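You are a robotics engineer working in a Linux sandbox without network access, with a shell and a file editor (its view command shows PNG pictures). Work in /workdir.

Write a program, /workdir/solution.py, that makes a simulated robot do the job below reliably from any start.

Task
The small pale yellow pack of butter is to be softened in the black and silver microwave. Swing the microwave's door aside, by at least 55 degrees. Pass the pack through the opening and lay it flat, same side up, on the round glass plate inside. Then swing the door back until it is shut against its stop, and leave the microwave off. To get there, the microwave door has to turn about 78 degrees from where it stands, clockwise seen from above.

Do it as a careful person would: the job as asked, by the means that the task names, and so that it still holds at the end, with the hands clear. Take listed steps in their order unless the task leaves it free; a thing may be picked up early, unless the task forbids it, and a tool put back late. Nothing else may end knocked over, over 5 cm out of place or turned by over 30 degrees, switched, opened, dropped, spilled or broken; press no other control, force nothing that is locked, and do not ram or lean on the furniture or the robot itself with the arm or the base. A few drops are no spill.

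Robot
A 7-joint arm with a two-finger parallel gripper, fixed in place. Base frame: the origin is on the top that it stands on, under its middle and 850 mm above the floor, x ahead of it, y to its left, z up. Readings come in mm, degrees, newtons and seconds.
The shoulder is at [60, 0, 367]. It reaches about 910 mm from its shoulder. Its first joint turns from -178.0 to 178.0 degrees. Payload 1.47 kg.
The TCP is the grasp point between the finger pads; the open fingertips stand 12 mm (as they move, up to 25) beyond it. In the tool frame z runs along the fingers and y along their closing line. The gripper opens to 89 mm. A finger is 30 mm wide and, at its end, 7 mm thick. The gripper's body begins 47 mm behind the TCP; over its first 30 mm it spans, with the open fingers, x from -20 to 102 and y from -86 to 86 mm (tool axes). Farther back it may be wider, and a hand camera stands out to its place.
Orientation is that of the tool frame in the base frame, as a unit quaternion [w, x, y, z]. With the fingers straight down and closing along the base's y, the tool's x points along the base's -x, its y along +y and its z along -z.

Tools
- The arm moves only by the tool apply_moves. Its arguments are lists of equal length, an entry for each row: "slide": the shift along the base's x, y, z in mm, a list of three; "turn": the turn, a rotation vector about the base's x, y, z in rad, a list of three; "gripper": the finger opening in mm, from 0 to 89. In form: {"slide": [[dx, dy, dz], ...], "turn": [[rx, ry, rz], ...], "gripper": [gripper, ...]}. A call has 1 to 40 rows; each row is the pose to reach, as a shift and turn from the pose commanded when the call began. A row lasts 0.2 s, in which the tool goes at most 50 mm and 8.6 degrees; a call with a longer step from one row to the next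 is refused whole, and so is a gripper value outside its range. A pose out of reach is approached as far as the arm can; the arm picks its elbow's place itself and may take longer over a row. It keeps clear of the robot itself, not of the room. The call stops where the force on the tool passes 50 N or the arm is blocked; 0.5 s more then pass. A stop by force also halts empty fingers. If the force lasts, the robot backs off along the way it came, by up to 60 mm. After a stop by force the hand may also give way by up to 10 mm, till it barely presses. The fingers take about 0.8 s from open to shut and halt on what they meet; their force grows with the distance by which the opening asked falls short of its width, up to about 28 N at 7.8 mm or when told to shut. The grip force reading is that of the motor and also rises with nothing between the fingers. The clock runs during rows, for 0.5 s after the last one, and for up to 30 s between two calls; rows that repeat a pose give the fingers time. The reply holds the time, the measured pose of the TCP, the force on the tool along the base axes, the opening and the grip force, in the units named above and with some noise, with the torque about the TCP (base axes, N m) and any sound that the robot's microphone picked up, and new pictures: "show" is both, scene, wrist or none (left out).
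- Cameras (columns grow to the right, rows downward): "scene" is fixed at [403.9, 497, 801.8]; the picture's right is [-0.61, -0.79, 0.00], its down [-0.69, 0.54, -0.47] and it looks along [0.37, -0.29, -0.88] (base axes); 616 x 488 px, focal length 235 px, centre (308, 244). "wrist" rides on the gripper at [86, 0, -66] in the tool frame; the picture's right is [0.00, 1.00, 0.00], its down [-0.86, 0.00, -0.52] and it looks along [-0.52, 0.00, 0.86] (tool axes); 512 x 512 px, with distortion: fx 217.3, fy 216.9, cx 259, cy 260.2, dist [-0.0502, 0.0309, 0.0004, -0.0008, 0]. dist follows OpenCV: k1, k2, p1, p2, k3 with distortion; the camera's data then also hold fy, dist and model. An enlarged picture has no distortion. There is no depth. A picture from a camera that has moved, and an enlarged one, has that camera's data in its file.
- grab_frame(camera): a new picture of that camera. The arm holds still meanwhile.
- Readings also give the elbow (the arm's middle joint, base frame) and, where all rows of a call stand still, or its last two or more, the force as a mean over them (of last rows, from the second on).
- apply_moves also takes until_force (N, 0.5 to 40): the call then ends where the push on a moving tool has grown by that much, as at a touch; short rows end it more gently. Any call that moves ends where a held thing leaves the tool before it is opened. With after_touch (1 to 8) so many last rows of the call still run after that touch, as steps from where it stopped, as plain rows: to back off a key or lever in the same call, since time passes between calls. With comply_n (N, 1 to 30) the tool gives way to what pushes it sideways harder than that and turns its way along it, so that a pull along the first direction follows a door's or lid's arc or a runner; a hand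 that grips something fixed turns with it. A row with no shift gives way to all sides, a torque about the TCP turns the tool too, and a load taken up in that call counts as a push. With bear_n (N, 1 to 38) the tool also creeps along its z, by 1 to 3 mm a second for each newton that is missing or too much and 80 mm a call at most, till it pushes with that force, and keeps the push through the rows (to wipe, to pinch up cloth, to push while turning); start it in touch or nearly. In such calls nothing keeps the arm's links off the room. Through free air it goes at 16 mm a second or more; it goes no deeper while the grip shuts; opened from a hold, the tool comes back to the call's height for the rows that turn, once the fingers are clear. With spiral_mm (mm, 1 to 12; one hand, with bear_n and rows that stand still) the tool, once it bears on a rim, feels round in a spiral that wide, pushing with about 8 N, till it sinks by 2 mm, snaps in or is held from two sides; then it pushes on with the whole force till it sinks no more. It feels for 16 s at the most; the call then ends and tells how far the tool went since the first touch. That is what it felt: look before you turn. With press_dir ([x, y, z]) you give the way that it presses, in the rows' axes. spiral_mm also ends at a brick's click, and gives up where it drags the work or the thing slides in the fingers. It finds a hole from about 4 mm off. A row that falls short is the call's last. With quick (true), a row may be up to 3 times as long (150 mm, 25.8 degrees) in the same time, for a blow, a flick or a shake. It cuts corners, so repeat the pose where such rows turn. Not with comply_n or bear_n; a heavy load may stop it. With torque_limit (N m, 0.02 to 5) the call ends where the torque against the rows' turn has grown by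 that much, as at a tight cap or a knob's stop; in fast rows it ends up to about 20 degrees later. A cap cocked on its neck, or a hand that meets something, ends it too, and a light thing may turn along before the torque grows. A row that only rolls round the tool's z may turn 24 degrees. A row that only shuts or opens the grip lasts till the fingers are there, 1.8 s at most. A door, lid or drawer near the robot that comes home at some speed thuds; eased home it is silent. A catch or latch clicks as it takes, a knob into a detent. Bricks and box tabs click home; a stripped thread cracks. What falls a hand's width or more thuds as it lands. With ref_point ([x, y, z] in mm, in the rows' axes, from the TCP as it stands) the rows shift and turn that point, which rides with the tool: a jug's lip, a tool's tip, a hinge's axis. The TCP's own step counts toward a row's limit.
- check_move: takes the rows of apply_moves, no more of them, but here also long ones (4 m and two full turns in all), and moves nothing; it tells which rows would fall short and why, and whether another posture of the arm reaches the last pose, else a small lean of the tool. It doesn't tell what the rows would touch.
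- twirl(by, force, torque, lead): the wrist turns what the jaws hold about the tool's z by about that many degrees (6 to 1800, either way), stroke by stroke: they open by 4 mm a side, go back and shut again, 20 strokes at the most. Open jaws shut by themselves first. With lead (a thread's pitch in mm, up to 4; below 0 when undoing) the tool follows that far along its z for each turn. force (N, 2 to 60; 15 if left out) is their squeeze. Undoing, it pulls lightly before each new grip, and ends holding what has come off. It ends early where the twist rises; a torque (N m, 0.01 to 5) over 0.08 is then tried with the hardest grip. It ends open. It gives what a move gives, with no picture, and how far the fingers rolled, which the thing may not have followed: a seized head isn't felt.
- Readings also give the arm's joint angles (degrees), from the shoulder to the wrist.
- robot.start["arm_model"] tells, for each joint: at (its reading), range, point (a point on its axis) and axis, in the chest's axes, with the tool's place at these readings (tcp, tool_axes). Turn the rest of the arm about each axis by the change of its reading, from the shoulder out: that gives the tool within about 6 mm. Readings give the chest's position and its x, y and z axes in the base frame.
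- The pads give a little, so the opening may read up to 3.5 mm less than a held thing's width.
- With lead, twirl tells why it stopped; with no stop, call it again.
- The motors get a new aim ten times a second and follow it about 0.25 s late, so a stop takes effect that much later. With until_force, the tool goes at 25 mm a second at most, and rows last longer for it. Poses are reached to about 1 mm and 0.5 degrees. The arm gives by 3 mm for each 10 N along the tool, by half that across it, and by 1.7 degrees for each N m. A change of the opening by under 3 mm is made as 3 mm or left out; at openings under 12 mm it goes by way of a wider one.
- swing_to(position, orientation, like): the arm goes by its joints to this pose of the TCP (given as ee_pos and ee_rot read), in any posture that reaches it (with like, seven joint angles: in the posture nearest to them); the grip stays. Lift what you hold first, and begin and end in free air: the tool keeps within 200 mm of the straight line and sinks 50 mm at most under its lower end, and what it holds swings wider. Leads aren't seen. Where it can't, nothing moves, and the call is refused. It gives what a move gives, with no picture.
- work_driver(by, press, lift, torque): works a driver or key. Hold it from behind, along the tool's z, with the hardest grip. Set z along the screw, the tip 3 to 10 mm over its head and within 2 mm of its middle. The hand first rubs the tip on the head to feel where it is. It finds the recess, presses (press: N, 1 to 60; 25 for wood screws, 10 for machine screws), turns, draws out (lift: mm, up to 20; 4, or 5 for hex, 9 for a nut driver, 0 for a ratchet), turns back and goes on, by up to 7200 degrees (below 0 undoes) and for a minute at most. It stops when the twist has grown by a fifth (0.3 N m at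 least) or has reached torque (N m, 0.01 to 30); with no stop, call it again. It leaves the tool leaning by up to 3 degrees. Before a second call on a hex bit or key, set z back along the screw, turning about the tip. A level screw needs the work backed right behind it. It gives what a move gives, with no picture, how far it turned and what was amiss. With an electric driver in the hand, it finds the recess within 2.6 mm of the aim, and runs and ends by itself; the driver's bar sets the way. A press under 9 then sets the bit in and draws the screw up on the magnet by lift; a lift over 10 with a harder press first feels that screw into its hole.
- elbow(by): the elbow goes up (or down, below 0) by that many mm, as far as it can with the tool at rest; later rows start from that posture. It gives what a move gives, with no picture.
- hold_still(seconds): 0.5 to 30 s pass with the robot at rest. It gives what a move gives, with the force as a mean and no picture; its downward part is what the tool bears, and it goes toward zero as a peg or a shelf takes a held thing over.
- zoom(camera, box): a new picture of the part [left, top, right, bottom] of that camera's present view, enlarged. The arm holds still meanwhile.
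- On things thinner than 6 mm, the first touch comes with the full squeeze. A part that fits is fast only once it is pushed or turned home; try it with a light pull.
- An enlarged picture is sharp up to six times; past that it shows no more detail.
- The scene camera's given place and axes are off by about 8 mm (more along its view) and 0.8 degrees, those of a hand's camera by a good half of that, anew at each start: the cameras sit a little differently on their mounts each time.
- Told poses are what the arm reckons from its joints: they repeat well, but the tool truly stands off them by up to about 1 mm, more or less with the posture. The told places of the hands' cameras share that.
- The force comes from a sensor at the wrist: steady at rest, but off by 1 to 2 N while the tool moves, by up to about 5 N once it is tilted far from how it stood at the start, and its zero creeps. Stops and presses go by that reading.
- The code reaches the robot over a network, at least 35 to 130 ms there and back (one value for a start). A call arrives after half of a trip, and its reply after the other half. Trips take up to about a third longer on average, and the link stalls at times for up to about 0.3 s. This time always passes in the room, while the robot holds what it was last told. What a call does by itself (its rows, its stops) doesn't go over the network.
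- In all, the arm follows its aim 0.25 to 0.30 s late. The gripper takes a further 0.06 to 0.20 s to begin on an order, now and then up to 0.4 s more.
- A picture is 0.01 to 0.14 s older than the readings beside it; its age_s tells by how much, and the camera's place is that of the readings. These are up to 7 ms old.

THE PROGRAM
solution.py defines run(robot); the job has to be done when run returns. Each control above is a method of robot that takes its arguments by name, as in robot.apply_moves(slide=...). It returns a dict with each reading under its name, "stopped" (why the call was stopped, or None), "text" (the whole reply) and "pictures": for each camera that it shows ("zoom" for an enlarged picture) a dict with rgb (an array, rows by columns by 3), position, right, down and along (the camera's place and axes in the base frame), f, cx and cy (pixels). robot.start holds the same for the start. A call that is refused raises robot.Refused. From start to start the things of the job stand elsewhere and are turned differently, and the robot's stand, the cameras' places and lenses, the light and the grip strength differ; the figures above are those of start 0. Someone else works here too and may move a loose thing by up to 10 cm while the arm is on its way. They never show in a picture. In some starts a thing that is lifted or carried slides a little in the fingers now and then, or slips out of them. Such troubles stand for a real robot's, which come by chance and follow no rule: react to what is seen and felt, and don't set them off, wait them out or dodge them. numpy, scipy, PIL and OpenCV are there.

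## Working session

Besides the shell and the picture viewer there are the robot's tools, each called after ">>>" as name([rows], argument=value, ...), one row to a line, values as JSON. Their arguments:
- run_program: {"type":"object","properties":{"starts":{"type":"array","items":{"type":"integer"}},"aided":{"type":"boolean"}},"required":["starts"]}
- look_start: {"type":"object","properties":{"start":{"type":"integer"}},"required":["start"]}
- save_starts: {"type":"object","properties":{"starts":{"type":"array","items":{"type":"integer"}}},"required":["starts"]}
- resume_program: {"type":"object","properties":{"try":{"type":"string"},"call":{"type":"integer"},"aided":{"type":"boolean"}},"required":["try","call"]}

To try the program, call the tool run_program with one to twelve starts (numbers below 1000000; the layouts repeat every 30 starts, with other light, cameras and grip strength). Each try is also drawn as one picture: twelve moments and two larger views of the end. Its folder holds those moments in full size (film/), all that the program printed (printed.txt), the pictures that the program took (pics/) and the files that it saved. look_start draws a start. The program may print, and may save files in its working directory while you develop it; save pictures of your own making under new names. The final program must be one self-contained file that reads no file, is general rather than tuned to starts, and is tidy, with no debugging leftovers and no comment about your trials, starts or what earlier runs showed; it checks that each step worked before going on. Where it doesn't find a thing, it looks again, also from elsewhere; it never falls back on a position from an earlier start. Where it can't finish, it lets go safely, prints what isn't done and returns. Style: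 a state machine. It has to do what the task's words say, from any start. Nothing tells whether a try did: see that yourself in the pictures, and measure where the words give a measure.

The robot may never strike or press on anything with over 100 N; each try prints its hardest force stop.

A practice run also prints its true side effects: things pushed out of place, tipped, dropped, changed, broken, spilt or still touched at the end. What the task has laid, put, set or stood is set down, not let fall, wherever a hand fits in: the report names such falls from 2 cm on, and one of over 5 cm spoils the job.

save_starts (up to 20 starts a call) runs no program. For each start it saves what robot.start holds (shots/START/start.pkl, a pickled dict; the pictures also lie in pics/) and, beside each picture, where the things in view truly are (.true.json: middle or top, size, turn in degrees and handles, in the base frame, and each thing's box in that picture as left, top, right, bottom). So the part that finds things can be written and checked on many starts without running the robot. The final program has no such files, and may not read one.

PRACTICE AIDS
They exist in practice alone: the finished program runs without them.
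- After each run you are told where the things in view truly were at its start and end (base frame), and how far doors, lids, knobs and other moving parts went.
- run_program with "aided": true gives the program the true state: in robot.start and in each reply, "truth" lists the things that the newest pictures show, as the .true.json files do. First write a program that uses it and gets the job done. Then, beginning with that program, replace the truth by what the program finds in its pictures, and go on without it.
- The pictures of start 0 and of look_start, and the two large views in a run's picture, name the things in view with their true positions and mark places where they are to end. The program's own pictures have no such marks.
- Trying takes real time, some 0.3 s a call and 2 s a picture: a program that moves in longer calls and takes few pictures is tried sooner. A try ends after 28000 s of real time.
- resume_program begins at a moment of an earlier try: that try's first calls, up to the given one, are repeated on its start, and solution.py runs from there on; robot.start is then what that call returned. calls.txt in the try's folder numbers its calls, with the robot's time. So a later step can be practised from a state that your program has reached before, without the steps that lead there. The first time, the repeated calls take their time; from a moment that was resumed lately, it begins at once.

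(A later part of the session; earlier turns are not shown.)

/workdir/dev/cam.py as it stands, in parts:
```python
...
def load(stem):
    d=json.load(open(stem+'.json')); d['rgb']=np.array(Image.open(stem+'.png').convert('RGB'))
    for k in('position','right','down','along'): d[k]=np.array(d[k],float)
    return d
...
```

>>> run_program(starts=[33,37,38,40,41,44,46,54,55,57,58,51], aided=true)

```text
start 33: the program ran to its end; ended at 22 s after 18 calls; force stops 0; side effects: none; picture: runs/010_start33/film.png
truly, at the start (base frame, mm): microwave door middle [760.0, -185.0, 151.0], turned to 0.0 degrees (shut 0.0, open 100.0); butter pack middle [298.0, -459.0, 20.0], turned 48.0 degrees; microwave plate top [881.0, -319.0, 52.0], turned -135.0 degrees; microwave time dial middle [569.0, -340.0, 157.0], turned to -0.0 degrees (shut 0.0, open 330.0); microwave start button middle [559.0, -362.0, 49.0], slid to -0.0 (shut 0.0, open 2.0); microwave stop button middle [591.0, -331.0, 49.0], slid to -0.0 (shut 0.0, open 2.0); sandwich press plate middle [62.0, -391.0, 93.0], turned to -0.0 degrees (shut 0.0, open 100.0); rice cooker heat dial middle [424.0, -618.0, 52.0], turned to 210.0 degrees (shut 210.0, open 0.0); sandwich press middle [45.0, -407.0, 34.0], turned 135.0 degrees
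truly, at the end (base frame, mm): microwave door middle [760.0, -185.0, 151.0], turned to 0.0 degrees (shut 0.0, open 100.0); butter pack middle [298.0, -459.0, 20.0], turned 48.0 degrees; microwave plate top [881.0, -319.0, 52.0], turned -135.0 degrees; sandwich press plate middle [62.0, -391.0, 93.0], turned to -0.0 degrees (shut 0.0, open 100.0); sandwich press middle [45.0, -407.0, 34.0], turned 135.0 degrees; rice cooker heat dial middle [424.0, -618.0, 52.0], turned to 210.0 degrees (shut 210.0, open 0.0); sandwich press plug middle [28.0, -707.0, 170.0], turned 135.0 degrees; microwave time dial middle [569.0, -340.0, 157.0], turned to -0.0 degrees (shut 0.0, open 330.0); sandwich press cord middle [18.0, -630.0, 32.0]; rice cooker lid middle [424.0, -748.0, 215.0], turned 180.0 degrees; microwave start button middle [559.0, -362.0, 49.0], slid to -0.0 (shut 0.0, open 2.0); rice cooker middle [424.0, -748.0, 95.0], turned 180.0 degrees; microwave stop button middle [591.0, -331.0, 49.0], slid to -0.0 (shut 0.0, open 2.0)
truly, parts that move: microwave door turns from 0 (shut) to 100 (open) degrees: 0 at the start, 0 to 0 on the way, 0 at the end; microwave time dial turns from 0 (shut) to 330 (open) degrees: -0 at the start, -0 to -0 on the way, -0 at the end; microwave start button slides from 0 (shut) to 2 (open) mm: -0 at the start, -0 to -0 on the way, -0 at the end; microwave stop button slides from 0 (shut) to 2 (open) mm: -0 at the start, -0 to -0 on the way, -0 at the end; sandwich press plate turns from 0 (shut) to 100 (open) degrees: -0 at the start, -0 to -0 on the way, -0 at the end; rice cooker heat dial turns from 210 (shut) to 0 (open) degrees: 210 at the start, 210 to 210 on the way, 210 at the end; microwave turntable turns from 0 (shut) to 90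 (open) degrees: 0 at the start, 0 to 0 on the way, 0 at the end; sandwich press switch turns from -7 (shut) to 7 (open) degrees: -7 at the start, -7 to -7 on the way, -7 at the end

start 37: the program ran to its end; ended at 20 s after 18 calls; force stops 0; side effects: none; picture: runs/010_start37/film.png
truly, at the start (base frame, mm): microwave door middle [406.0, -668.0, 151.0], turned to 0.0 degrees (shut 0.0, open 100.0); butter pack middle [11.0, -342.0, 20.0], turned 51.0 degrees; microwave time dial middle [162.0, -643.0, 157.0], turned to -0.0 degrees (shut 0.0, open 330.0); sandwich press plate middle [-233.0, -320.0, 93.0], turned to -0.0 degrees (shut 0.0, open 100.0); microwave start button middle [140.0, -652.0, 49.0], slid to -0.0 (shut 0.0, open 2.0); sandwich press switch middle [-119.0, -210.0, 28.0], turned to -7.0 degrees (shut -7.0, open 7.0); microwave stop button middle [184.0, -652.0, 49.0], slid to -0.0 (shut 0.0, open 2.0)
truly, at the end (base frame, mm): microwave door middle [406.0, -668.0, 151.0], turned to 0.0 degrees (shut 0.0, open 100.0); butter pack middle [11.0, -342.0, 20.0], turned 51.0 degrees; sandwich press plate middle [-233.0, -320.0, 93.0], turned to -0.0 degrees (shut 0.0, open 100.0); sandwich press switch middle [-119.0, -210.0, 28.0], turned to -7.0 degrees (shut -7.0, open 7.0); sandwich press middle [-256.0, -320.0, 34.0], turned 90.0 degrees; microwave time dial middle [162.0, -643.0, 157.0], turned to -0.0 degrees (shut 0.0, open 330.0); sage pot middle [-260.0, -90.0, 98.0], turned 90.0 degrees; rice cooker heat dial middle [-137.0, -737.0, 52.0], turned to 210.0 degrees (shut 210.0, open 0.0)
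truly, parts that move: microwave door turns from 0 (shut) to 100 (open) degrees: 0 at the start, 0 to 0 on the way, 0 at the end; microwave time dial turns from 0 (shut) to 330 (open) degrees: -0 at the start, -0 to -0 on the way, -0 at the end; sandwich press plate turns from 0 (shut) to 100 (open) degrees: -0 at the start, -0 to -0 on the way, -0 at the end; microwave start button slides from 0 (shut) to 2 (open) mm: -0 at the start, -0 to -0 on the way, -0 at the end; sandwich press switch turns from -7 (shut) to 7 (open) degrees: -7 at the start, -7 to -7 on the way, -7 at the end; microwave stop button slides from 0 (shut) to 2 (open) mm: -0 at the start, -0 to -0 on the way, -0 at the end; microwave turntable turns from 0 (shut) to 90 (open) degrees: 0 at the start, 0 to 0 on the way, 0 at the end; rice cooker heat dial turns from 210 (shut) to 0 (open) degrees: 210 at the start, 210 to 210 on the way, 210 at the end

start 38: the program ran to its end; ended at 24 s after 18 calls; force stops 0; side effects: none; picture: runs/010_start38/film.png
truly, at the start (base frame, mm): microwave door middle [795.0, -221.0, 151.0], turned to 0.0 degrees (shut 0.0, open 100.0); butter pack middle [344.0, -362.0, 20.0], turned 37.0 degrees; microwave time dial middle [604.0, -376.0, 157.0], turned to -0.0 degrees (shut 0.0, open 330.0); microwave stop button middle [626.0, -367.0, 49.0], slid to -0.0 (shut 0.0, open 2.0); microwave start button middle [595.0, -398.0, 49.0], slid to -0.0 (shut 0.0, open 2.0)
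truly, at the end (base frame, mm): microwave door middle [795.0, -221.0, 151.0], turned to 0.0 degrees (shut 0.0, open 100.0); butter pack middle [344.0, -362.0, 20.0], turned 37.0 degrees; sandwich press plate middle [97.0, -426.0, 93.0], turned to -0.0 degrees (shut 0.0, open 100.0); sandwich press switch middle [100.0, -268.0, 28.0], turned to -7.0 degrees (shut -7.0, open 7.0); sandwich press middle [81.0, -443.0, 34.0], turned 135.0 degrees; microwave time dial middle [604.0, -376.0, 157.0], turned to -0.0 degrees (shut 0.0, open 330.0); microwave start button middle [595.0, -398.0, 49.0], slid to -0.0 (shut 0.0, open 2.0); microwave stop button middle [626.0, -367.0, 49.0], slid to -0.0 (shut 0.0, open 2.0); rice cooker heat dial middle [459.0, -654.0, 52.0], turned to 210.0 degrees (shut 210.0, open 0.0); sage pot middle [-85.0, -283.0, 98.0], turned 135.0 degrees
truly, parts that move: microwave door turns from 0 (shut) to 100 (open) degrees: 0 at the start, 0 to 0 on the way, 0 at the end; microwave time dial turns from 0 (shut) to 330 (open) degrees: -0 at the start, -0 to -0 on the way, -0 at the end; microwave stop button slides from 0 (shut) to 2 (open) mm: -0 at the start, -0 to -0 on the way, -0 at the end; microwave start button slides from 0 (shut) to 2 (open) mm: -0 at the start, -0 to -0 on the way, -0 at the end; microwave turntable turns from 0 (shut) to 90 (open) degrees: 0 at the start, 0 to 0 on the way, 0 at the end; sandwich press plate turns from 0 (shut) to 100 (open) degrees: -0 at the start, -0 to -0 on the way, -0 at the end; rice cooker heat dial turns from 210 (shut) to 0 (open) degrees: 210 at the start, 210 to 210 on the way, 210 at the end; sandwich press switch turns from -7 (shut) to 7 (open) degrees: -7 at the start, -7 to -7 on the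 way, -7 at the end

start 40: the program ran to its end; ended at 21 s after 18 calls; force stops 0; side effects: none; picture: runs/010_start40/film.png
truly, at the start (base frame, mm): microwave door middle [718.0, 406.0, 151.0], turned to 0.0 degrees (shut 0.0, open 100.0); butter pack middle [571.0, -5.0, 20.0], turned 42.0 degrees; microwave time dial middle [693.0, 162.0, 157.0], turned to -0.0 degrees (shut 0.0, open 330.0)
truly, at the end (base frame, mm): microwave door middle [718.0, 406.0, 151.0], turned to 0.0 degrees (shut 0.0, open 100.0); butter pack middle [571.0, -5.0, 20.0], turned 42.0 degrees; sandwich press plate middle [370.0, -233.0, 93.0], turned to -0.0 degrees (shut 0.0, open 100.0); microwave time dial middle [693.0, 162.0, 157.0], turned to -0.0 degrees (shut 0.0, open 330.0); sandwich press middle [370.0, -256.0, 34.0], turned -180.0 degrees; microwave start button middle [702.0, 140.0, 49.0], slid to -0.0 (shut 0.0, open 2.0); sandwich press switch middle [260.0, -119.0, 28.0], turned to -7.0 degrees (shut -7.0, open 7.0); rice cooker heat dial middle [787.0, -137.0, 52.0], turned to 210.0 degrees (shut 210.0, open 0.0); microwave stop button middle [702.0, 184.0, 49.0], slid to -0.0 (shut 0.0, open 2.0); rice cooker lid middle [879.0, -229.0, 215.0], turned -135.0 degrees; sandwich press cord middle [508.0, -433.0, 32.0]
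truly, parts that move: microwave door turns from 0 (shut) to 100 (open) degrees: 0 at the start, 0 to 0 on the way, 0 at the end; microwave time dial turns from 0 (shut) to 330 (open) degrees: -0 at the start, -0 to -0 on the way, -0 at the end; microwave stop button slides from 0 (shut) to 2 (open) mm: -0 at the start, -0 to -0 on the way, -0 at the end; microwave start button slides from 0 (shut) to 2 (open) mm: -0 at the start, -0 to -0 on the way, -0 at the end; microwave turntable turns from 0 (shut) to 90 (open) degrees: 0 at the start, 0 to 0 on the way, 0 at the end; sandwich press plate turns from 0 (shut) to 100 (open) degrees: -0 at the start, -0 to -0 on the way, -0 at the end; sandwich press switch turns from -7 (shut) to 7 (open) degrees: -7 at the start, -7 to -7 on the way, -7 at the end; rice cooker heat dial turns from 210 (shut) to 0 (open) degrees: 210 at the start, 210 to 210 on the way, 210 at the end

start 41: the program ran to its end; ended at 17 s after 18 calls; force stops 0; side effects: none; picture: runs/010_start41/film.png
truly, at the start (base frame, mm): microwave door middle [668.0, 406.0, 151.0], turned to 0.0 degrees (shut 0.0, open 100.0); butter pack middle [395.0, 57.0, 20.0], turned 150.0 degrees; microwave time dial middle [643.0, 162.0, 157.0], turned to -0.0 degrees (shut 0.0, open 330.0); microwave stop button middle [652.0, 184.0, 49.0], slid to -0.0 (shut 0.0, open 2.0); microwave start button middle [652.0, 140.0, 49.0], slid to -0.0 (shut 0.0, open 2.0)
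truly, at the end (base frame, mm): microwave door middle [668.0, 406.0, 151.0], turned to 0.0 degrees (shut 0.0, open 100.0); butter pack middle [395.0, 57.0, 20.0], turned 150.0 degrees; microwave time dial middle [643.0, 162.0, 157.0], turned to -0.0 degrees (shut 0.0, open 330.0); microwave start button middle [652.0, 140.0, 49.0], slid to -0.0 (shut 0.0, open 2.0); sandwich press plate middle [320.0, -233.0, 93.0], turned to -0.0 degrees (shut 0.0, open 100.0); microwave stop button middle [652.0, 184.0, 49.0], slid to -0.0 (shut 0.0, open 2.0); sandwich press switch middle [210.0, -119.0, 28.0], turned to -7.0 degrees (shut -7.0, open 7.0); sandwich press middle [320.0, -256.0, 34.0], turned -180.0 degrees; rice cooker heat dial middle [737.0, -137.0, 52.0], turned to 210.0 degrees (shut 210.0, open 0.0)
truly, parts that move: microwave door turns from 0 (shut) to 100 (open) degrees: 0 at the start, 0 to 0 on the way, 0 at the end; microwave time dial turns from 0 (shut) to 330 (open) degrees: -0 at the start, -0 to -0 on the way, -0 at the end; microwave stop button slides from 0 (shut) to 2 (open) mm: -0 at the start, -0 to -0 on the way, -0 at the end; microwave start button slides from 0 (shut) to 2 (open) mm: -0 at the start, -0 to -0 on the way, -0 at the end; microwave turntable turns from 0 (shut) to 90 (open) degrees: 0 at the start, 0 to 0 on the way, 0 at the end; sandwich press switch turns from -7 (shut) to 7 (open) degrees: -7 at the start, -7 to -7 on the way, -7 at the end; sandwich press plate turns from 0 (shut) to 100 (open) degrees: -0 at the start, -0 to -0 on the way, -0 at the end; rice cooker heat dial turns from 210 (shut) to 0 (open) degrees: 210 at the start, 210 to 210 on the way, 210 at the end

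start 44: the program ran to its end; ended at 17 s after 18 calls; force stops 0; side effects: none; picture: runs/010_start44/film.png
truly, at the start (base frame, mm): microwave door middle [668.0, 406.0, 151.0], turned to 0.0 degrees (shut 0.0, open 100.0); butter pack middle [407.0, 17.0, 20.0], turned 176.0 degrees; microwave time dial middle [643.0, 162.0, 157.0], turned to -0.0 degrees (shut 0.0, open 330.0); microwave stop button middle [652.0, 184.0, 49.0], slid to -0.0 (shut 0.0, open 2.0); microwave start button middle [652.0, 140.0, 49.0], slid to -0.0 (shut 0.0, open 2.0)
truly, at the end (base frame, mm): microwave door middle [668.0, 406.0, 151.0], turned to 0.0 degrees (shut 0.0, open 100.0); butter pack middle [407.0, 17.0, 20.0], turned 176.0 degrees; microwave time dial middle [643.0, 162.0, 157.0], turned to -0.0 degrees (shut 0.0, open 330.0); sandwich press plate middle [320.0, -233.0, 93.0], turned to -0.0 degrees (shut 0.0, open 100.0); sandwich press switch middle [210.0, -119.0, 28.0], turned to -7.0 degrees (shut -7.0, open 7.0); sandwich press middle [320.0, -256.0, 34.0], turned -180.0 degrees; rice cooker heat dial middle [737.0, -137.0, 52.0], turned to 210.0 degrees (shut 210.0, open 0.0)
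truly, parts that move: microwave door turns from 0 (shut) to 100 (open) degrees: 0 at the start, 0 to 0 on the way, 0 at the end; microwave time dial turns from 0 (shut) to 330 (open) degrees: -0 at the start, -0 to -0 on the way, -0 at the end; microwave stop button slides from 0 (shut) to 2 (open) mm: -0 at the start, -0 to -0 on the way, -0 at the end; microwave start button slides from 0 (shut) to 2 (open) mm: -0 at the start, -0 to -0 on the way, -0 at the end; microwave turntable turns from 0 (shut) to 90 (open) degrees: 0 at the start, 0 to 0 on the way, 0 at the end; sandwich press plate turns from 0 (shut) to 100 (open) degrees: -0 at the start, -0 to -0 on the way, -0 at the end; rice cooker heat dial turns from 210 (shut) to 0 (open) degrees: 210 at the start, 210 to 210 on the way, 210 at the end; sandwich press switch turns from -7 (shut) to 7 (open) degrees: -7 at the start, -7 to -7 on the way, -7 at the end

start 46: the program ran to its end; ended at 17 s after 18 calls; force stops 0; side effects: none; picture: runs/010_start46/film.png
truly, at the start (base frame, mm): microwave door middle [668.0, 406.0, 151.0], turned to 0.0 degrees (shut 0.0, open 100.0); butter pack middle [463.0, 80.0, 20.0], turned -8.0 degrees; microwave plate top [848.0, 398.0, 52.0], turned -90.0 degrees
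truly, at the end (base frame, mm): microwave door middle [668.0, 406.0, 151.0], turned to 0.0 degrees (shut 0.0, open 100.0); butter pack middle [463.0, 80.0, 20.0], turned -8.0 degrees; microwave time dial middle [643.0, 162.0, 157.0], turned to -0.0 degrees (shut 0.0, open 330.0); microwave start button middle [652.0, 140.0, 49.0], slid to -0.0 (shut 0.0, open 2.0); microwave stop button middle [652.0, 184.0, 49.0], slid to -0.0 (shut 0.0, open 2.0); sandwich press plate middle [320.0, -233.0, 93.0], turned to -0.0 degrees (shut 0.0, open 100.0); sandwich press switch middle [210.0, -119.0, 28.0], turned to -7.0 degrees (shut -7.0, open 7.0); sandwich press middle [320.0, -256.0, 34.0], turned -180.0 degrees; rice cooker heat dial middle [737.0, -137.0, 52.0], turned to 210.0 degrees (shut 210.0, open 0.0)
truly, parts that move: microwave door turns from 0 (shut) to 100 (open) degrees: 0 at the start, 0 to 0 on the way, 0 at the end; microwave time dial turns from 0 (shut) to 330 (open) degrees: -0 at the start, -0 to -0 on the way, -0 at the end; microwave stop button slides from 0 (shut) to 2 (open) mm: -0 at the start, -0 to -0 on the way, -0 at the end; microwave start button slides from 0 (shut) to 2 (open) mm: -0 at the start, -0 to -0 on the way, -0 at the end; microwave turntable turns from 0 (shut) to 90 (open) degrees: 0 at the start, 0 to 0 on the way, 0 at the end; sandwich press plate turns from 0 (shut) to 100 (open) degrees: -0 at the start, -0 to -0 on the way, -0 at the end; sandwich press switch turns from -7 (shut) to 7 (open) degrees: -7 at the start, -7 to -7 on the way, -7 at the end; rice cooker heat dial turns from 210 (shut) to 0 (open) degrees: 210 at the start, 210 to 210 on the way, 210 at the end

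start 54: the program ran to its end; ended at 20 s after 18 calls; force stops 0; side effects: none; picture: runs/010_start54/film.png
truly, at the start (base frame, mm): microwave door middle [760.0, -185.0, 151.0], turned to 0.0 degrees (shut 0.0, open 100.0); butter pack middle [292.0, -359.0, 20.0], turned 20.0 degrees
truly, at the end (base frame, mm): microwave door middle [760.0, -185.0, 151.0], turned to 0.0 degrees (shut 0.0, open 100.0); butter pack middle [292.0, -359.0, 20.0], turned 20.0 degrees; sandwich press plate middle [62.0, -391.0, 93.0], turned to -0.0 degrees (shut 0.0, open 100.0); sandwich press middle [45.0, -407.0, 34.0], turned 135.0 degrees; sandwich press switch middle [64.0, -233.0, 28.0], turned to -7.0 degrees (shut -7.0, open 7.0); microwave time dial middle [569.0, -340.0, 157.0], turned to -0.0 degrees (shut 0.0, open 330.0); microwave start button middle [559.0, -362.0, 49.0], slid to -0.0 (shut 0.0, open 2.0); microwave stop button middle [591.0, -331.0, 49.0], slid to -0.0 (shut 0.0, open 2.0); sage pot middle [-120.0, -247.0, 98.0], turned 135.0 degrees; sandwich press cord middle [18.0, -630.0, 32.0]; rice cooker lid middle [424.0, -748.0, 215.0], turned 180.0 degrees
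truly, parts that move: microwave door turns from 0 (shut) to 100 (open) degrees: 0 at the start, 0 to 0 on the way, 0 at the end; microwave time dial turns from 0 (shut) to 330 (open) degrees: -0 at the start, -0 to -0 on the way, -0 at the end; microwave stop button slides from 0 (shut) to 2 (open) mm: -0 at the start, -0 to -0 on the way, -0 at the end; microwave start button slides from 0 (shut) to 2 (open) mm: -0 at the start, -0 to -0 on the way, -0 at the end; microwave turntable turns from 0 (shut) to 90 (open) degrees: 0 at the start, 0 to 0 on the way, 0 at the end; sandwich press plate turns from 0 (shut) to 100 (open) degrees: -0 at the start, -0 to -0 on the way, -0 at the end; rice cooker heat dial turns from 210 (shut) to 0 (open) degrees: 210 at the start, 210 to 210 on the way, 210 at the end; sandwich press switch turns from -7 (shut) to 7 (open) degrees: -7 at the start, -7 to -7 on the way, -7 at the end

start 55: the program ran to its end; ended at 16 s after 18 calls; force stops 0; side effects: none; picture: runs/010_start55/film.png
truly, at the start (base frame, mm): microwave door middle [668.0, 406.0, 151.0], turned to 0.0 degrees (shut 0.0, open 100.0); butter pack middle [526.0, 76.0, 20.0], turned -128.0 degrees
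truly, at the end (base frame, mm): microwave door middle [668.0, 406.0, 151.0], turned to 0.0 degrees (shut 0.0, open 100.0); butter pack middle [526.0, 76.0, 20.0], turned -128.0 degrees; microwave time dial middle [643.0, 162.0, 157.0], turned to -0.0 degrees (shut 0.0, open 330.0); microwave start button middle [652.0, 140.0, 49.0], slid to -0.0 (shut 0.0, open 2.0); microwave stop button middle [652.0, 184.0, 49.0], slid to -0.0 (shut 0.0, open 2.0); rice cooker heat dial middle [737.0, -137.0, 52.0], turned to 210.0 degrees (shut 210.0, open 0.0); sandwich press plate middle [320.0, -233.0, 93.0], turned to -0.0 degrees (shut 0.0, open 100.0); sandwich press switch middle [210.0, -119.0, 28.0], turned to -7.0 degrees (shut -7.0, open 7.0); sandwich press middle [320.0, -256.0, 34.0], turned -180.0 degrees; rice cooker lid middle [829.0, -229.0, 215.0], turned -135.0 degrees
truly, parts that move: microwave door turns from 0 (shut) to 100 (open) degrees: 0 at the start, 0 to 0 on the way, 0 at the end; microwave time dial turns from 0 (shut) to 330 (open) degrees: -0 at the start, -0 to -0 on the way, -0 at the end; microwave stop button slides from 0 (shut) to 2 (open) mm: -0 at the start, -0 to -0 on the way, -0 at the end; microwave start button slides from 0 (shut) to 2 (open) mm: -0 at the start, -0 to -0 on the way, -0 at the end; microwave turntable turns from 0 (shut) to 90 (open) degrees: 0 at the start, 0 to 0 on the way, 0 at the end; rice cooker heat dial turns from 210 (shut) to 0 (open) degrees: 210 at the start, 210 to 210 on the way, 210 at the end; sandwich press plate turns from 0 (shut) to 100 (open) degrees: -0 at the start, -0 to -0 on the way, -0 at the end; sandwich press switch turns from -7 (shut) to 7 (open) degrees: -7 at the start, -7 to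 -7 on the way, -7 at the end

start 57: the program ran to its end; ended at 23 s after 18 calls; force stops 0; side effects: none; picture: runs/010_start57/film.png
truly, at the start (base frame, mm): microwave door middle [668.0, 406.0, 151.0], turned to 0.0 degrees (shut 0.0, open 100.0); butter pack middle [448.0, -13.0, 20.0], turned 150.0 degrees; sandwich press plate middle [320.0, -233.0, 93.0], turned to -0.0 degrees (shut 0.0, open 100.0); microwave time dial middle [643.0, 162.0, 157.0], turned to -0.0 degrees (shut 0.0, open 330.0); sandwich press middle [320.0, -256.0, 34.0], turned -180.0 degrees; microwave start button middle [652.0, 140.0, 49.0], slid to -0.0 (shut 0.0, open 2.0); rice cooker heat dial middle [737.0, -137.0, 52.0], turned to 210.0 degrees (shut 210.0, open 0.0); rice cooker lid middle [829.0, -229.0, 215.0], turned -135.0 degrees; microwave stop button middle [652.0, 184.0, 49.0], slid to -0.0 (shut 0.0, open 2.0)
truly, at the end (base frame, mm): microwave door middle [668.0, 406.0, 151.0], turned to 0.0 degrees (shut 0.0, open 100.0); butter pack middle [448.0, -13.0, 20.0], turned 150.0 degrees; sandwich press plate middle [320.0, -233.0, 93.0], turned to -0.0 degrees (shut 0.0, open 100.0); microwave time dial middle [643.0, 162.0, 157.0], turned to -0.0 degrees (shut 0.0, open 330.0); sandwich press middle [320.0, -256.0, 34.0], turned -180.0 degrees; sandwich press switch middle [210.0, -119.0, 28.0], turned to -7.0 degrees (shut -7.0, open 7.0); microwave start button middle [652.0, 140.0, 49.0], slid to -0.0 (shut 0.0, open 2.0); rice cooker heat dial middle [737.0, -137.0, 52.0], turned to 210.0 degrees (shut 210.0, open 0.0); microwave stop button middle [652.0, 184.0, 49.0], slid to -0.0 (shut 0.0, open 2.0); rice cooker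 lid middle [829.0, -229.0, 215.0], turned -135.0 degrees; sandwich press plug middle [520.0, -480.0, 170.0], turned -180.0 degrees; sage pot middle [90.0, -260.0, 98.0], turned -180.0 degrees
truly, parts that move: microwave door turns from 0 (shut) to 100 (open) degrees: 0 at the start, 0 to 0 on the way, 0 at the end; sandwich press plate turns from 0 (shut) to 100 (open) degrees: -0 at the start, -0 to -0 on the way, -0 at the end; microwave time dial turns from 0 (shut) to 330 (open) degrees: -0 at the start, -0 to -0 on the way, -0 at the end; microwave start button slides from 0 (shut) to 2 (open) mm: -0 at the start, -0 to -0 on the way, -0 at the end; rice cooker heat dial turns from 210 (shut) to 0 (open) degrees: 210 at the start, 210 to 210 on the way, 210 at the end; microwave stop button slides from 0 (shut) to 2 (open) mm: -0 at the start, -0 to -0 on the way, -0 at the end; microwave turntable turns from 0 (shut) to 90 (open) degrees: 0 at the start, 0 to 0 on the way, 0 at the end; sandwich press switch turns from -7 (shut) to 7 (open) degrees: -7 at the start, -7 to -7 on the way, -7 at the end

start 58: the program ran to its end; ended at 24 s after 18 calls; force stops 0; side effects: none; picture: runs/010_start58/film.png
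truly, at the start (base frame, mm): microwave door middle [760.0, -185.0, 151.0], turned to 0.0 degrees (shut 0.0, open 100.0); butter pack middle [326.0, -357.0, 20.0], turned -148.0 degrees; microwave time dial middle [569.0, -340.0, 157.0], turned to -0.0 degrees (shut 0.0, open 330.0); microwave stop button middle [591.0, -331.0, 49.0], slid to -0.0 (shut 0.0, open 2.0); microwave start button middle [559.0, -362.0, 49.0], slid to -0.0 (shut 0.0, open 2.0)
truly, at the end (base frame, mm): microwave door middle [760.0, -185.0, 151.0], turned to 0.0 degrees (shut 0.0, open 100.0); butter pack middle [326.0, -357.0, 20.0], turned -148.0 degrees; sandwich press plate middle [62.0, -391.0, 93.0], turned to -0.0 degrees (shut 0.0, open 100.0); microwave time dial middle [569.0, -340.0, 157.0], turned to -0.0 degrees (shut 0.0, open 330.0); sandwich press middle [45.0, -407.0, 34.0], turned 135.0 degrees; sandwich press switch middle [64.0, -233.0, 28.0], turned to -7.0 degrees (shut -7.0, open 7.0); microwave start button middle [559.0, -362.0, 49.0], slid to -0.0 (shut 0.0, open 2.0); rice cooker heat dial middle [424.0, -618.0, 52.0], turned to 210.0 degrees (shut 210.0, open 0.0); microwave stop button middle [591.0, -331.0, 49.0], slid to -0.0 (shut 0.0, open 2.0); rice cooker lid middle [424.0, -748.0, 215.0], turned -180.0 degrees; sandwich press cord middle [18.0, -630.0, 32.0]; sage pot middle [-120.0, -247.0, 98.0], turned 135.0 degrees
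truly, parts that move: microwave door turns from 0 (shut) to 100 (open) degrees: 0 at the start, 0 to 0 on the way, 0 at the end; microwave time dial turns from 0 (shut) to 330 (open) degrees: -0 at the start, -0 to -0 on the way, -0 at the end; microwave stop button slides from 0 (shut) to 2 (open) mm: -0 at the start, -0 to -0 on the way, -0 at the end; microwave start button slides from 0 (shut) to 2 (open) mm: -0 at the start, -0 to -0 on the way, -0 at the end; microwave turntable turns from 0 (shut) to 90 (open) degrees: 0 at the start, 0 to 0 on the way, 0 at the end; sandwich press plate turns from 0 (shut) to 100 (open) degrees: -0 at the start, -0 to -0 on the way, -0 at the end; rice cooker heat dial turns from 210 (shut) to 0 (open) degrees: 210 at the start, 210 to 210 on the way, 210 at the end; sandwich press switch turns from -7 (shut) to 7 (open) degrees: -7 at the start, -7 to -7 on the way, -7 at the end

start 51: the program ran to its end; ended at 23 s after 18 calls; force stops 0; side effects: none; picture: runs/010_start51/film.png
truly, at the start (base frame, mm): microwave door middle [795.0, -221.0, 151.0], turned to 0.0 degrees (shut 0.0, open 100.0); butter pack middle [248.0, -342.0, 20.0], turned 133.0 degrees; microwave plate top [916.0, -354.0, 52.0], turned -135.0 degrees; microwave time dial middle [604.0, -376.0, 157.0], turned to -0.0 degrees (shut 0.0, open 330.0); microwave stop button middle [626.0, -367.0, 49.0], slid to -0.0 (shut 0.0, open 2.0); microwave start button middle [595.0, -398.0, 49.0], slid to -0.0 (shut 0.0, open 2.0)
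truly, at the end (base frame, mm): microwave door middle [795.0, -221.0, 151.0], turned to 0.0 degrees (shut 0.0, open 100.0); butter pack middle [248.0, -342.0, 20.0], turned 133.0 degrees; sandwich press plate middle [97.0, -426.0, 93.0], turned to -0.0 degrees (shut 0.0, open 100.0); sandwich press switch middle [100.0, -268.0, 28.0], turned to -7.0 degrees (shut -7.0, open 7.0); sandwich press middle [81.0, -443.0, 34.0], turned 135.0 degrees; sage pot middle [-85.0, -283.0, 98.0], turned 135.0 degrees; microwave time dial middle [604.0, -376.0, 157.0], turned to -0.0 degrees (shut 0.0, open 330.0); sandwich press cord middle [53.0, -665.0, 32.0]; mint pot middle [-195.0, -399.0, 98.0], turned 135.0 degrees; rice cooker heat dial middle [459.0, -654.0, 52.0], turned to 210.0 degrees (shut 210.0, open 0.0)
truly, parts that move: microwave door turns from 0 (shut) to 100 (open) degrees: 0 at the start, 0 to 0 on the way, 0 at the end; microwave time dial turns from 0 (shut) to 330 (open) degrees: -0 at the start, -0 to -0 on the way, -0 at the end; microwave stop button slides from 0 (shut) to 2 (open) mm: -0 at the start, -0 to -0 on the way, -0 at the end; microwave start button slides from 0 (shut) to 2 (open) mm: -0 at the start, -0 to -0 on the way, -0 at the end; microwave turntable turns from 0 (shut) to 90 (open) degrees: 0 at the start, 0 to 0 on the way, 0 at the end; sandwich press plate turns from 0 (shut) to 100 (open) degrees: -0 at the start, -0 to -0 on the way, -0 at the end; rice cooker heat dial turns from 210 (shut) to 0 (open) degrees: 210 at the start, 210 to 210 on the way, 210 at the end; sandwich press switch turns from -7 (shut) to 7 (open) degrees: -7 at the start, -7 to -7 on the way, -7 at the end
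```

```bash
mkdir -p /workdir/parts; cd /workdir/parts; cat > 1_head.py <<'E'
"""Put the pack of butter on the microwave's glass plate and shut the door.

Lengths are in mm, angles in degrees, forces in N. The oven frame has its origin
on the worktop under the door's hinge, x into the oven, y along the front away
from the handle, and z up.
"""
from collections import namedtuple

import cv2
import numpy as np
from scipy.optimize import least_squares, minimize
from scipy.spatial import cKDTree
from scipy.spatial.transform import Rotation

# The microwave, in the oven frame. A mark is a bright print on the black front.
Mark = namedtuple("Mark", "middle width height")
DISPLAY = Mark(np.array([0.0, -431.0, 251.0]), 62.0, 25.0)
LOGO = Mark(np.array([0.0, -175.0, 33.0]), 66.0, 12.0)
HANDLE = np.array([-38.0, -347.0, 228.0])
FRONT_WIDTH, FRONT_HEIGHT, DOOR_WIDTH, DOOR_THICKNESS = 484.0, 290.0, 373.0, 28.0
PLATE, PLATE_RADIUS = np.array([194.0, -195.0, 52.0]), 150.0
DOOR_OPEN = 78.0

PACK = np.array([100.0, 65.0, 40.0])

UP = np.array([0.0, 0.0, 1.0])
SHOULDER = np.array([60.0, 0.0, 367.0])
HAND_CAMERA = np.array([86.0, 0.0, -66.0])


# ---------------------------------------------------------------- geometry

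def about_z(angle):
    return Rotation.from_euler("z", angle, degrees=True).as_matrix()


def toward(heading):
    return about_z(heading)[:, 0]


def heading_of(vector):
    return float(np.degrees(np.arctan2(vector[1], vector[0])))


def azimuth(point):
    """Heading of a point as the shoulder sees it."""
    return heading_of(point - SHOULDER)


def wrap(angle, period=360.0):
    return (angle + period / 2) % period - period / 2


def level(point, z):
    return np.array([point[0], point[1], z], float)


def aim(heading, pitch, roll=0.0):
    """Tool axes for fingers that point along a heading, pitched down, the camera on top."""
    along = np.cos(np.radians(pitch)) * toward(heading) - np.sin(np.radians(pitch)) * UP
    across = toward(heading - 90)
    return np.column_stack([np.cross(across, along), across, along]) @ about_z(roll)


class Frame(namedtuple("Frame", "origin yaw")):
    """Place and heading of something upright."""

    def point(self, local):
        return self.origin + np.asarray(local, float) @ about_z(self.yaw).T

    def local(self, point):
        return (np.asarray(point, float) - self.origin) @ about_z(self.yaw)

    def turned(self, angle):
        return Frame(self.origin, self.yaw + angle)


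class View:
    """A picture with its camera. A mount error is a shift and a turn in the camera's own axes."""

    def __init__(self, picture, mount=np.zeros(6)):
        self.picture, self.rgb = picture, picture["rgb"]
        told = np.column_stack([picture["right"], picture["down"], picture["along"]])
        self.position = np.asarray(picture["position"]) + told @ mount[:3]
        self.axes = told @ Rotation.from_rotvec(mount[3:], degrees=True).as_matrix()
        self.focal = np.array([picture["f"], picture.get("fy", picture["f"])])
        self.centre = np.array([picture["cx"], picture["cy"]]) - 0.5
        self.dist = np.array(picture.get("dist", np.zeros(5)), float)

    def project(self, points):
        seen = (np.asarray(points) - self.position) @ self.axes
        xy = np.clip(seen[..., :2] / np.maximum(seen[..., 2:], 1e-3), -5, 5)
        x, y = xy[..., 0], xy[..., 1]
        k1, k2, p1, p2, k3 = self.dist
        r2 = x * x + y * y
        gain = 1 + r2 * (k1 + r2 * (k2 + r2 * k3))
        bent = np.stack([x * gain + 2 * p1 * x * y + p2 * (r2 + 2 * x * x),
                         y * gain + 2 * p2 * x * y + p1 * (r2 + 2 * y * y)], -1)
        return bent * self.focal + self.centre

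    def rays(self, pixels):
        pixels = np.asarray(pixels, float)
        bent = ((pixels - self.centre) / self.focal).reshape(-1, 1, 2)
        xy = cv2.undistortPoints(bent, np.eye(3), self.dist)[:, 0]
        return (np.column_stack([xy, np.ones(len(xy))]) @ self.axes.T).reshape(pixels.shape[:-1] + (3,))

    def at_height(self, pixels, z):
        """Where the rays of these pixels meet a level plane below the camera."""
        rays = self.rays(pixels)
        return self.position + rays * (z - self.position[2]) / np.minimum(rays[..., 2:], -0.02)


def sample(image, pixels):
    """Interpolated values of a one-channel image; NaN outside of it."""
    pixels = np.asarray(pixels, np.float32)
    flat = pixels.reshape(-1, pixels.shape[-2], 2)
    values = cv2.remap(image, flat, None, cv2.INTER_LINEAR, borderValue=float("nan"))
    return values.reshape(pixels.shape[:-1])


def grid(*axes):
    return np.stack(np.meshgrid(*axes, indexing="ij"), -1)


E
cat > 2_oven.py <<'E'
# ---------------------------------------------------------------- finding the microwave

def whiteness(view):
    return view.rgb[..., 1:].min(-1).astype(np.float32)


def display_spots(view):
    """Places where cyan light could be the display, the brightest first."""
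    rgb = view.rgb.astype(int)
    cyan = rgb[..., 1:].min(-1) - rgb[..., 0]
    glow = (cyan > 18) & (rgb[..., 2] > 100)
    count, labels = cv2.connectedComponents(cv2.dilate(glow.astype(np.uint8), np.ones((7, 7), np.uint8)))
    spots = []
    for label in range(1, count):
        rows, columns = np.nonzero(glow & (labels == label))
        spot = view.at_height([columns.mean(), rows.mean()], DISPLAY.middle[2])
        if len(rows) >= 6 and np.linalg.norm(spot - SHOULDER) < 1200:
            spots.append((cyan[rows, columns].sum(), spot))
    return [spot for _, spot in sorted(spots, key=lambda s: -s[0])[:5]]


def mark_contrast(view, white, frame, mark, shifts):
    """How much brighter than its black ground a mark is, for each of its possible shifts."""
    along = np.linspace(-0.4, 0.4, 9) * mark.width
    inside = grid([0], along, [0]).reshape(-1, 3)
    around = np.vstack([grid([0], along[::2], [-mark.height, mark.height]).reshape(-1, 3),
                        grid([0], [-mark.width / 2 - 11, mark.width / 2 + 11], [0]).reshape(-1, 3)])
    points = mark.middle + shifts[:, None] + np.vstack([inside, around])
    values = sample(white, view.project(frame.point(points)))
    bright = np.sort(values[:, :len(inside)], 1)[:, 1:-2].mean(1)
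    dark = np.sort(values[:, len(inside):], 1)[:, -4:].mean(1)
    return np.nan_to_num(bright - 1.5 * dark, nan=-255)


def best_shift(view, white, frame, mark, reach):
    steps = np.arange(-reach, reach + 1, 3.0)
    shifts = grid([0], steps, steps).reshape(-1, 3)
    contrast = mark_contrast(view, white, frame, mark, shifts)
    return contrast.max(), shifts[contrast.argmax()]


def spot_oven(view):
    """A rough oven frame from the display and the door's logo in one view, or None."""
    white = cv2.GaussianBlur(whiteness(view), (0, 0), 0.8)
    best, found = 25.0, None
    for spot in display_spots(view):
        for yaw in heading_of(spot - view.position) + np.arange(-75, 75, 1.5):
            frame = Frame(spot - about_z(yaw) @ DISPLAY.middle, yaw)
            score = min(best_shift(view, white, frame, LOGO, 12)[0],
                        best_shift(view, white, frame, DISPLAY, 6)[0])
            if score > best:
                best, found = score, frame
    return found


def mark_pixel(view, frame, mark, reach=24):
    """The pixel of a mark's middle near where the frame puts it, or None."""
    white = whiteness(view)
    contrast, shift = best_shift(view, cv2.GaussianBlur(white, (0, 0), 0.8), frame, mark, reach)
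    if contrast < 20:
        return None
    middle = mark.middle + shift
    half_width, half_height = mark.width / 2 + 10, mark.height / 2 + 7
    patch = grid([0], np.arange(-half_width, half_width + 0.1), np.arange(-half_height, half_height + 0.1))[0]
    for _ in range(3):
        values = np.nan_to_num(sample(white, view.project(frame.point(middle + patch))))
        weight = np.clip(values / np.percentile(values, 95) - 0.4, 0, 0.3)
        middle = middle + (patch * weight[..., None]).sum((0, 1)) / weight.sum()
    return view.project(frame.point(middle))


def fit_oven(pictures, frame):
    """The oven frame and the hand camera's mount error that best explain the marks, or None."""
    sights = []
    for picture in pictures:
        for mark in (DISPLAY, LOGO):
            pixel = mark_pixel(View(picture), frame, mark)
            if pixel is not None:
                sights.append((picture, mark, pixel))
    if min(sum(seen is mark for _, seen, _ in sights) for mark in (DISPLAY, LOGO)) < 2:
        return None
    likely_error = np.array([2.5, 2.5, 4.5, 0.4, 0.4, 0.4])

    def misses(x):
        oven = Frame(level(x, 0), x[2])
        pixels = [View(picture, x[3:]).project(oven.point(mark.middle)) - pixel
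                  for picture, mark, pixel in sights]
        return np.concatenate([np.ravel(pixels) / 0.5, x[3:] / likely_error])

    fit = least_squares(misses, np.r_[frame.origin[:2], frame.yaw, np.zeros(6)])
    if np.abs(fit.fun).max() > 6:
        return None
    return Frame(level(fit.x, 0), fit.x[2]), fit.x[3:]


E
cat > ../dev/t_oven.py <<'E'
import glob,pickle,time
exec(''.join(open(f).read() for f in sorted(glob.glob('/workdir/parts/[12]_*.py'))))
np.set_printoptions(precision=1,suppress=True,linewidth=170)
E=[]
for f in sorted(glob.glob('/workdir/runs/010_*/data.pkl')):
    d=pickle.load(open(f,'rb'));T=Frame(d['H'],d['yaw']);V=d['views']
    err=lambda F:None if F is None else np.r_[T.local(F.point(HANDLE))[:2]-HANDLE[:2],wrap(F.yaw-T.yaw)]
    t=time.time();F=spot_oven(View(V['search']));t=time.time()-t
    sp=display_spots(View(d['start']['scene']))
    s=f[-11:-9]+f' {t:.1f}s rough {err(F)} scene {[int(np.linalg.norm(T.local(p)-DISPLAY.middle)) for p in sp]}'
    F=F or T;row=[]
    for names in(('search','in'),('search','in','out'),('search','in','out','near')):
        r=fit_oven([V[n] for n in names],F);s+=f' | {r and err(r[0])}';row.append(err(r[0]) if r else [np.nan]*3)
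    print(s,r and r[1],''.join('01'[mark_pixel(View(V[n]),F,m) is not None] for n in('search','in','out','near') for m in(DISPLAY,LOGO)));E.append(row)
print(np.nanmean(E,0),np.nanstd(E,0),V['in']['keys'])
E
python3 ../dev/t_oven.py
```

```text
33 0.1s rough [-4.1  2.3 -1.1] scene [50] | [ 5.  -0.4 -1.4] | [ 0.9 -1.  -1. ] | [ 1.  -1.2 -0.8] [-0.   4.2 -2.2  0.  -0.5 -0.4] 11111110
37 0.1s rough [-8.4  8.9 -2.4] scene [] | [ 2.1  6.2 -2.8] | [ 0.7  3.9 -3.1] | [ 1.3  3.4 -2.4] [-0.4  1.7 -5.1 -0.1 -0.2 -0. ] 11111010
38 0.1s rough [ 0.3 -4.5 -2.6] scene [25] | [-0.8 -4.5 -1.7] | [-0.4 -1.3 -1.5] | [-0.5 -1.3 -1.4] [ 1.6  0.1  1.9  0.1  0.1 -0.4] 11111010
40 0.1s rough [17.5 -9.6  0.2] scene [11] | [ 2.1 -2.5 -1. ] | [ 11.8 -22.9  -3.8] | None None 11111010
41 0.1s rough [-7.5 -4.3 -0.2] scene [6] | [ 0.3 -2.1 -0.7] | [ 0.1 -2.1 -0.7] | [ 0.1 -1.8 -1. ] [ 1.4  0.4  0.4 -0.3 -0.3 -0.1] 11111010
44 0.1s rough [-1.2 -3.1 -1.1] scene [1148, 16] | [ 1.7 -2.4 -1.2] | [ 0.2 -2.2 -0.5] | [ 0.3 -2.3 -0.3] [-1.2  3.  -4.6  0.2  0.6 -0. ] 11111110
46 0.1s rough [12.5 -7.5 -1.3] scene [9] | [ 1.5 -4.5 -2.4] | [ 1.2 -0.5 -2. ] | [ 1.2 -0.5 -2. ] [ 4.6 -1.  -3.3  0.4  0.5  0.4] 11111000
51 0.1s rough [-1.4  4.4  0.6] scene [27] | [ 1.3  3.8 -1.6] | [ 2.3  1.9 -1.6] | [ 2.1  1.9 -1.5] [-1.9  1.6 -2.2  0.2 -0.1 -0.1] 11111010
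54 0.1s rough [ 0.5 -2.5 -0.8] scene [7] | [ 0.9 -3.8 -1.1] | [ 0.9 -2.3 -1.1] | [ 1.2 -2.6 -0.8] [ 1.6  0.8 -3.6  0.1 -0.1  0. ] 11111010
55 0.1s rough [-8.2 -5.7  0.7] scene [7] | [ 1.3 -2.2 -1.2] | [ 0.9 -3.4 -1.3] | [ 1.  -3.6 -1.2] [-0.6  2.  -0.9 -0.2  0.   0. ] 11111010
57 0.1s rough [10.1  8.4  1. ] scene [8] | [ 8.7  1.  -1.6] | [-0.   0.9 -1.5] | [-0.   0.9 -1.5] [ 0.3 -4.9  0.3  0.4 -0.7  0.1] 11111000
58 0.1s rough [-3.2  5.4 -3.1] scene [13] | [ 3.3  1.5 -1.8] | [ 0.2 -0.8 -2.3] | [ 0.9 -1.6 -1.5] [-2.4  0.5 -4.4  0.1 -0.2 -0.3] 11111010
[[ 2.3 -0.8 -1.5]
 [ 1.6 -2.5 -1.7]
 [ 0.8 -0.8 -1.3]] [[2.4 3.2 0.6]
 [3.2 6.5 0.9]
 [0.7 2.  0.6]] ['stopped', 'text', 'taken', 'truth', 'pictures']
```

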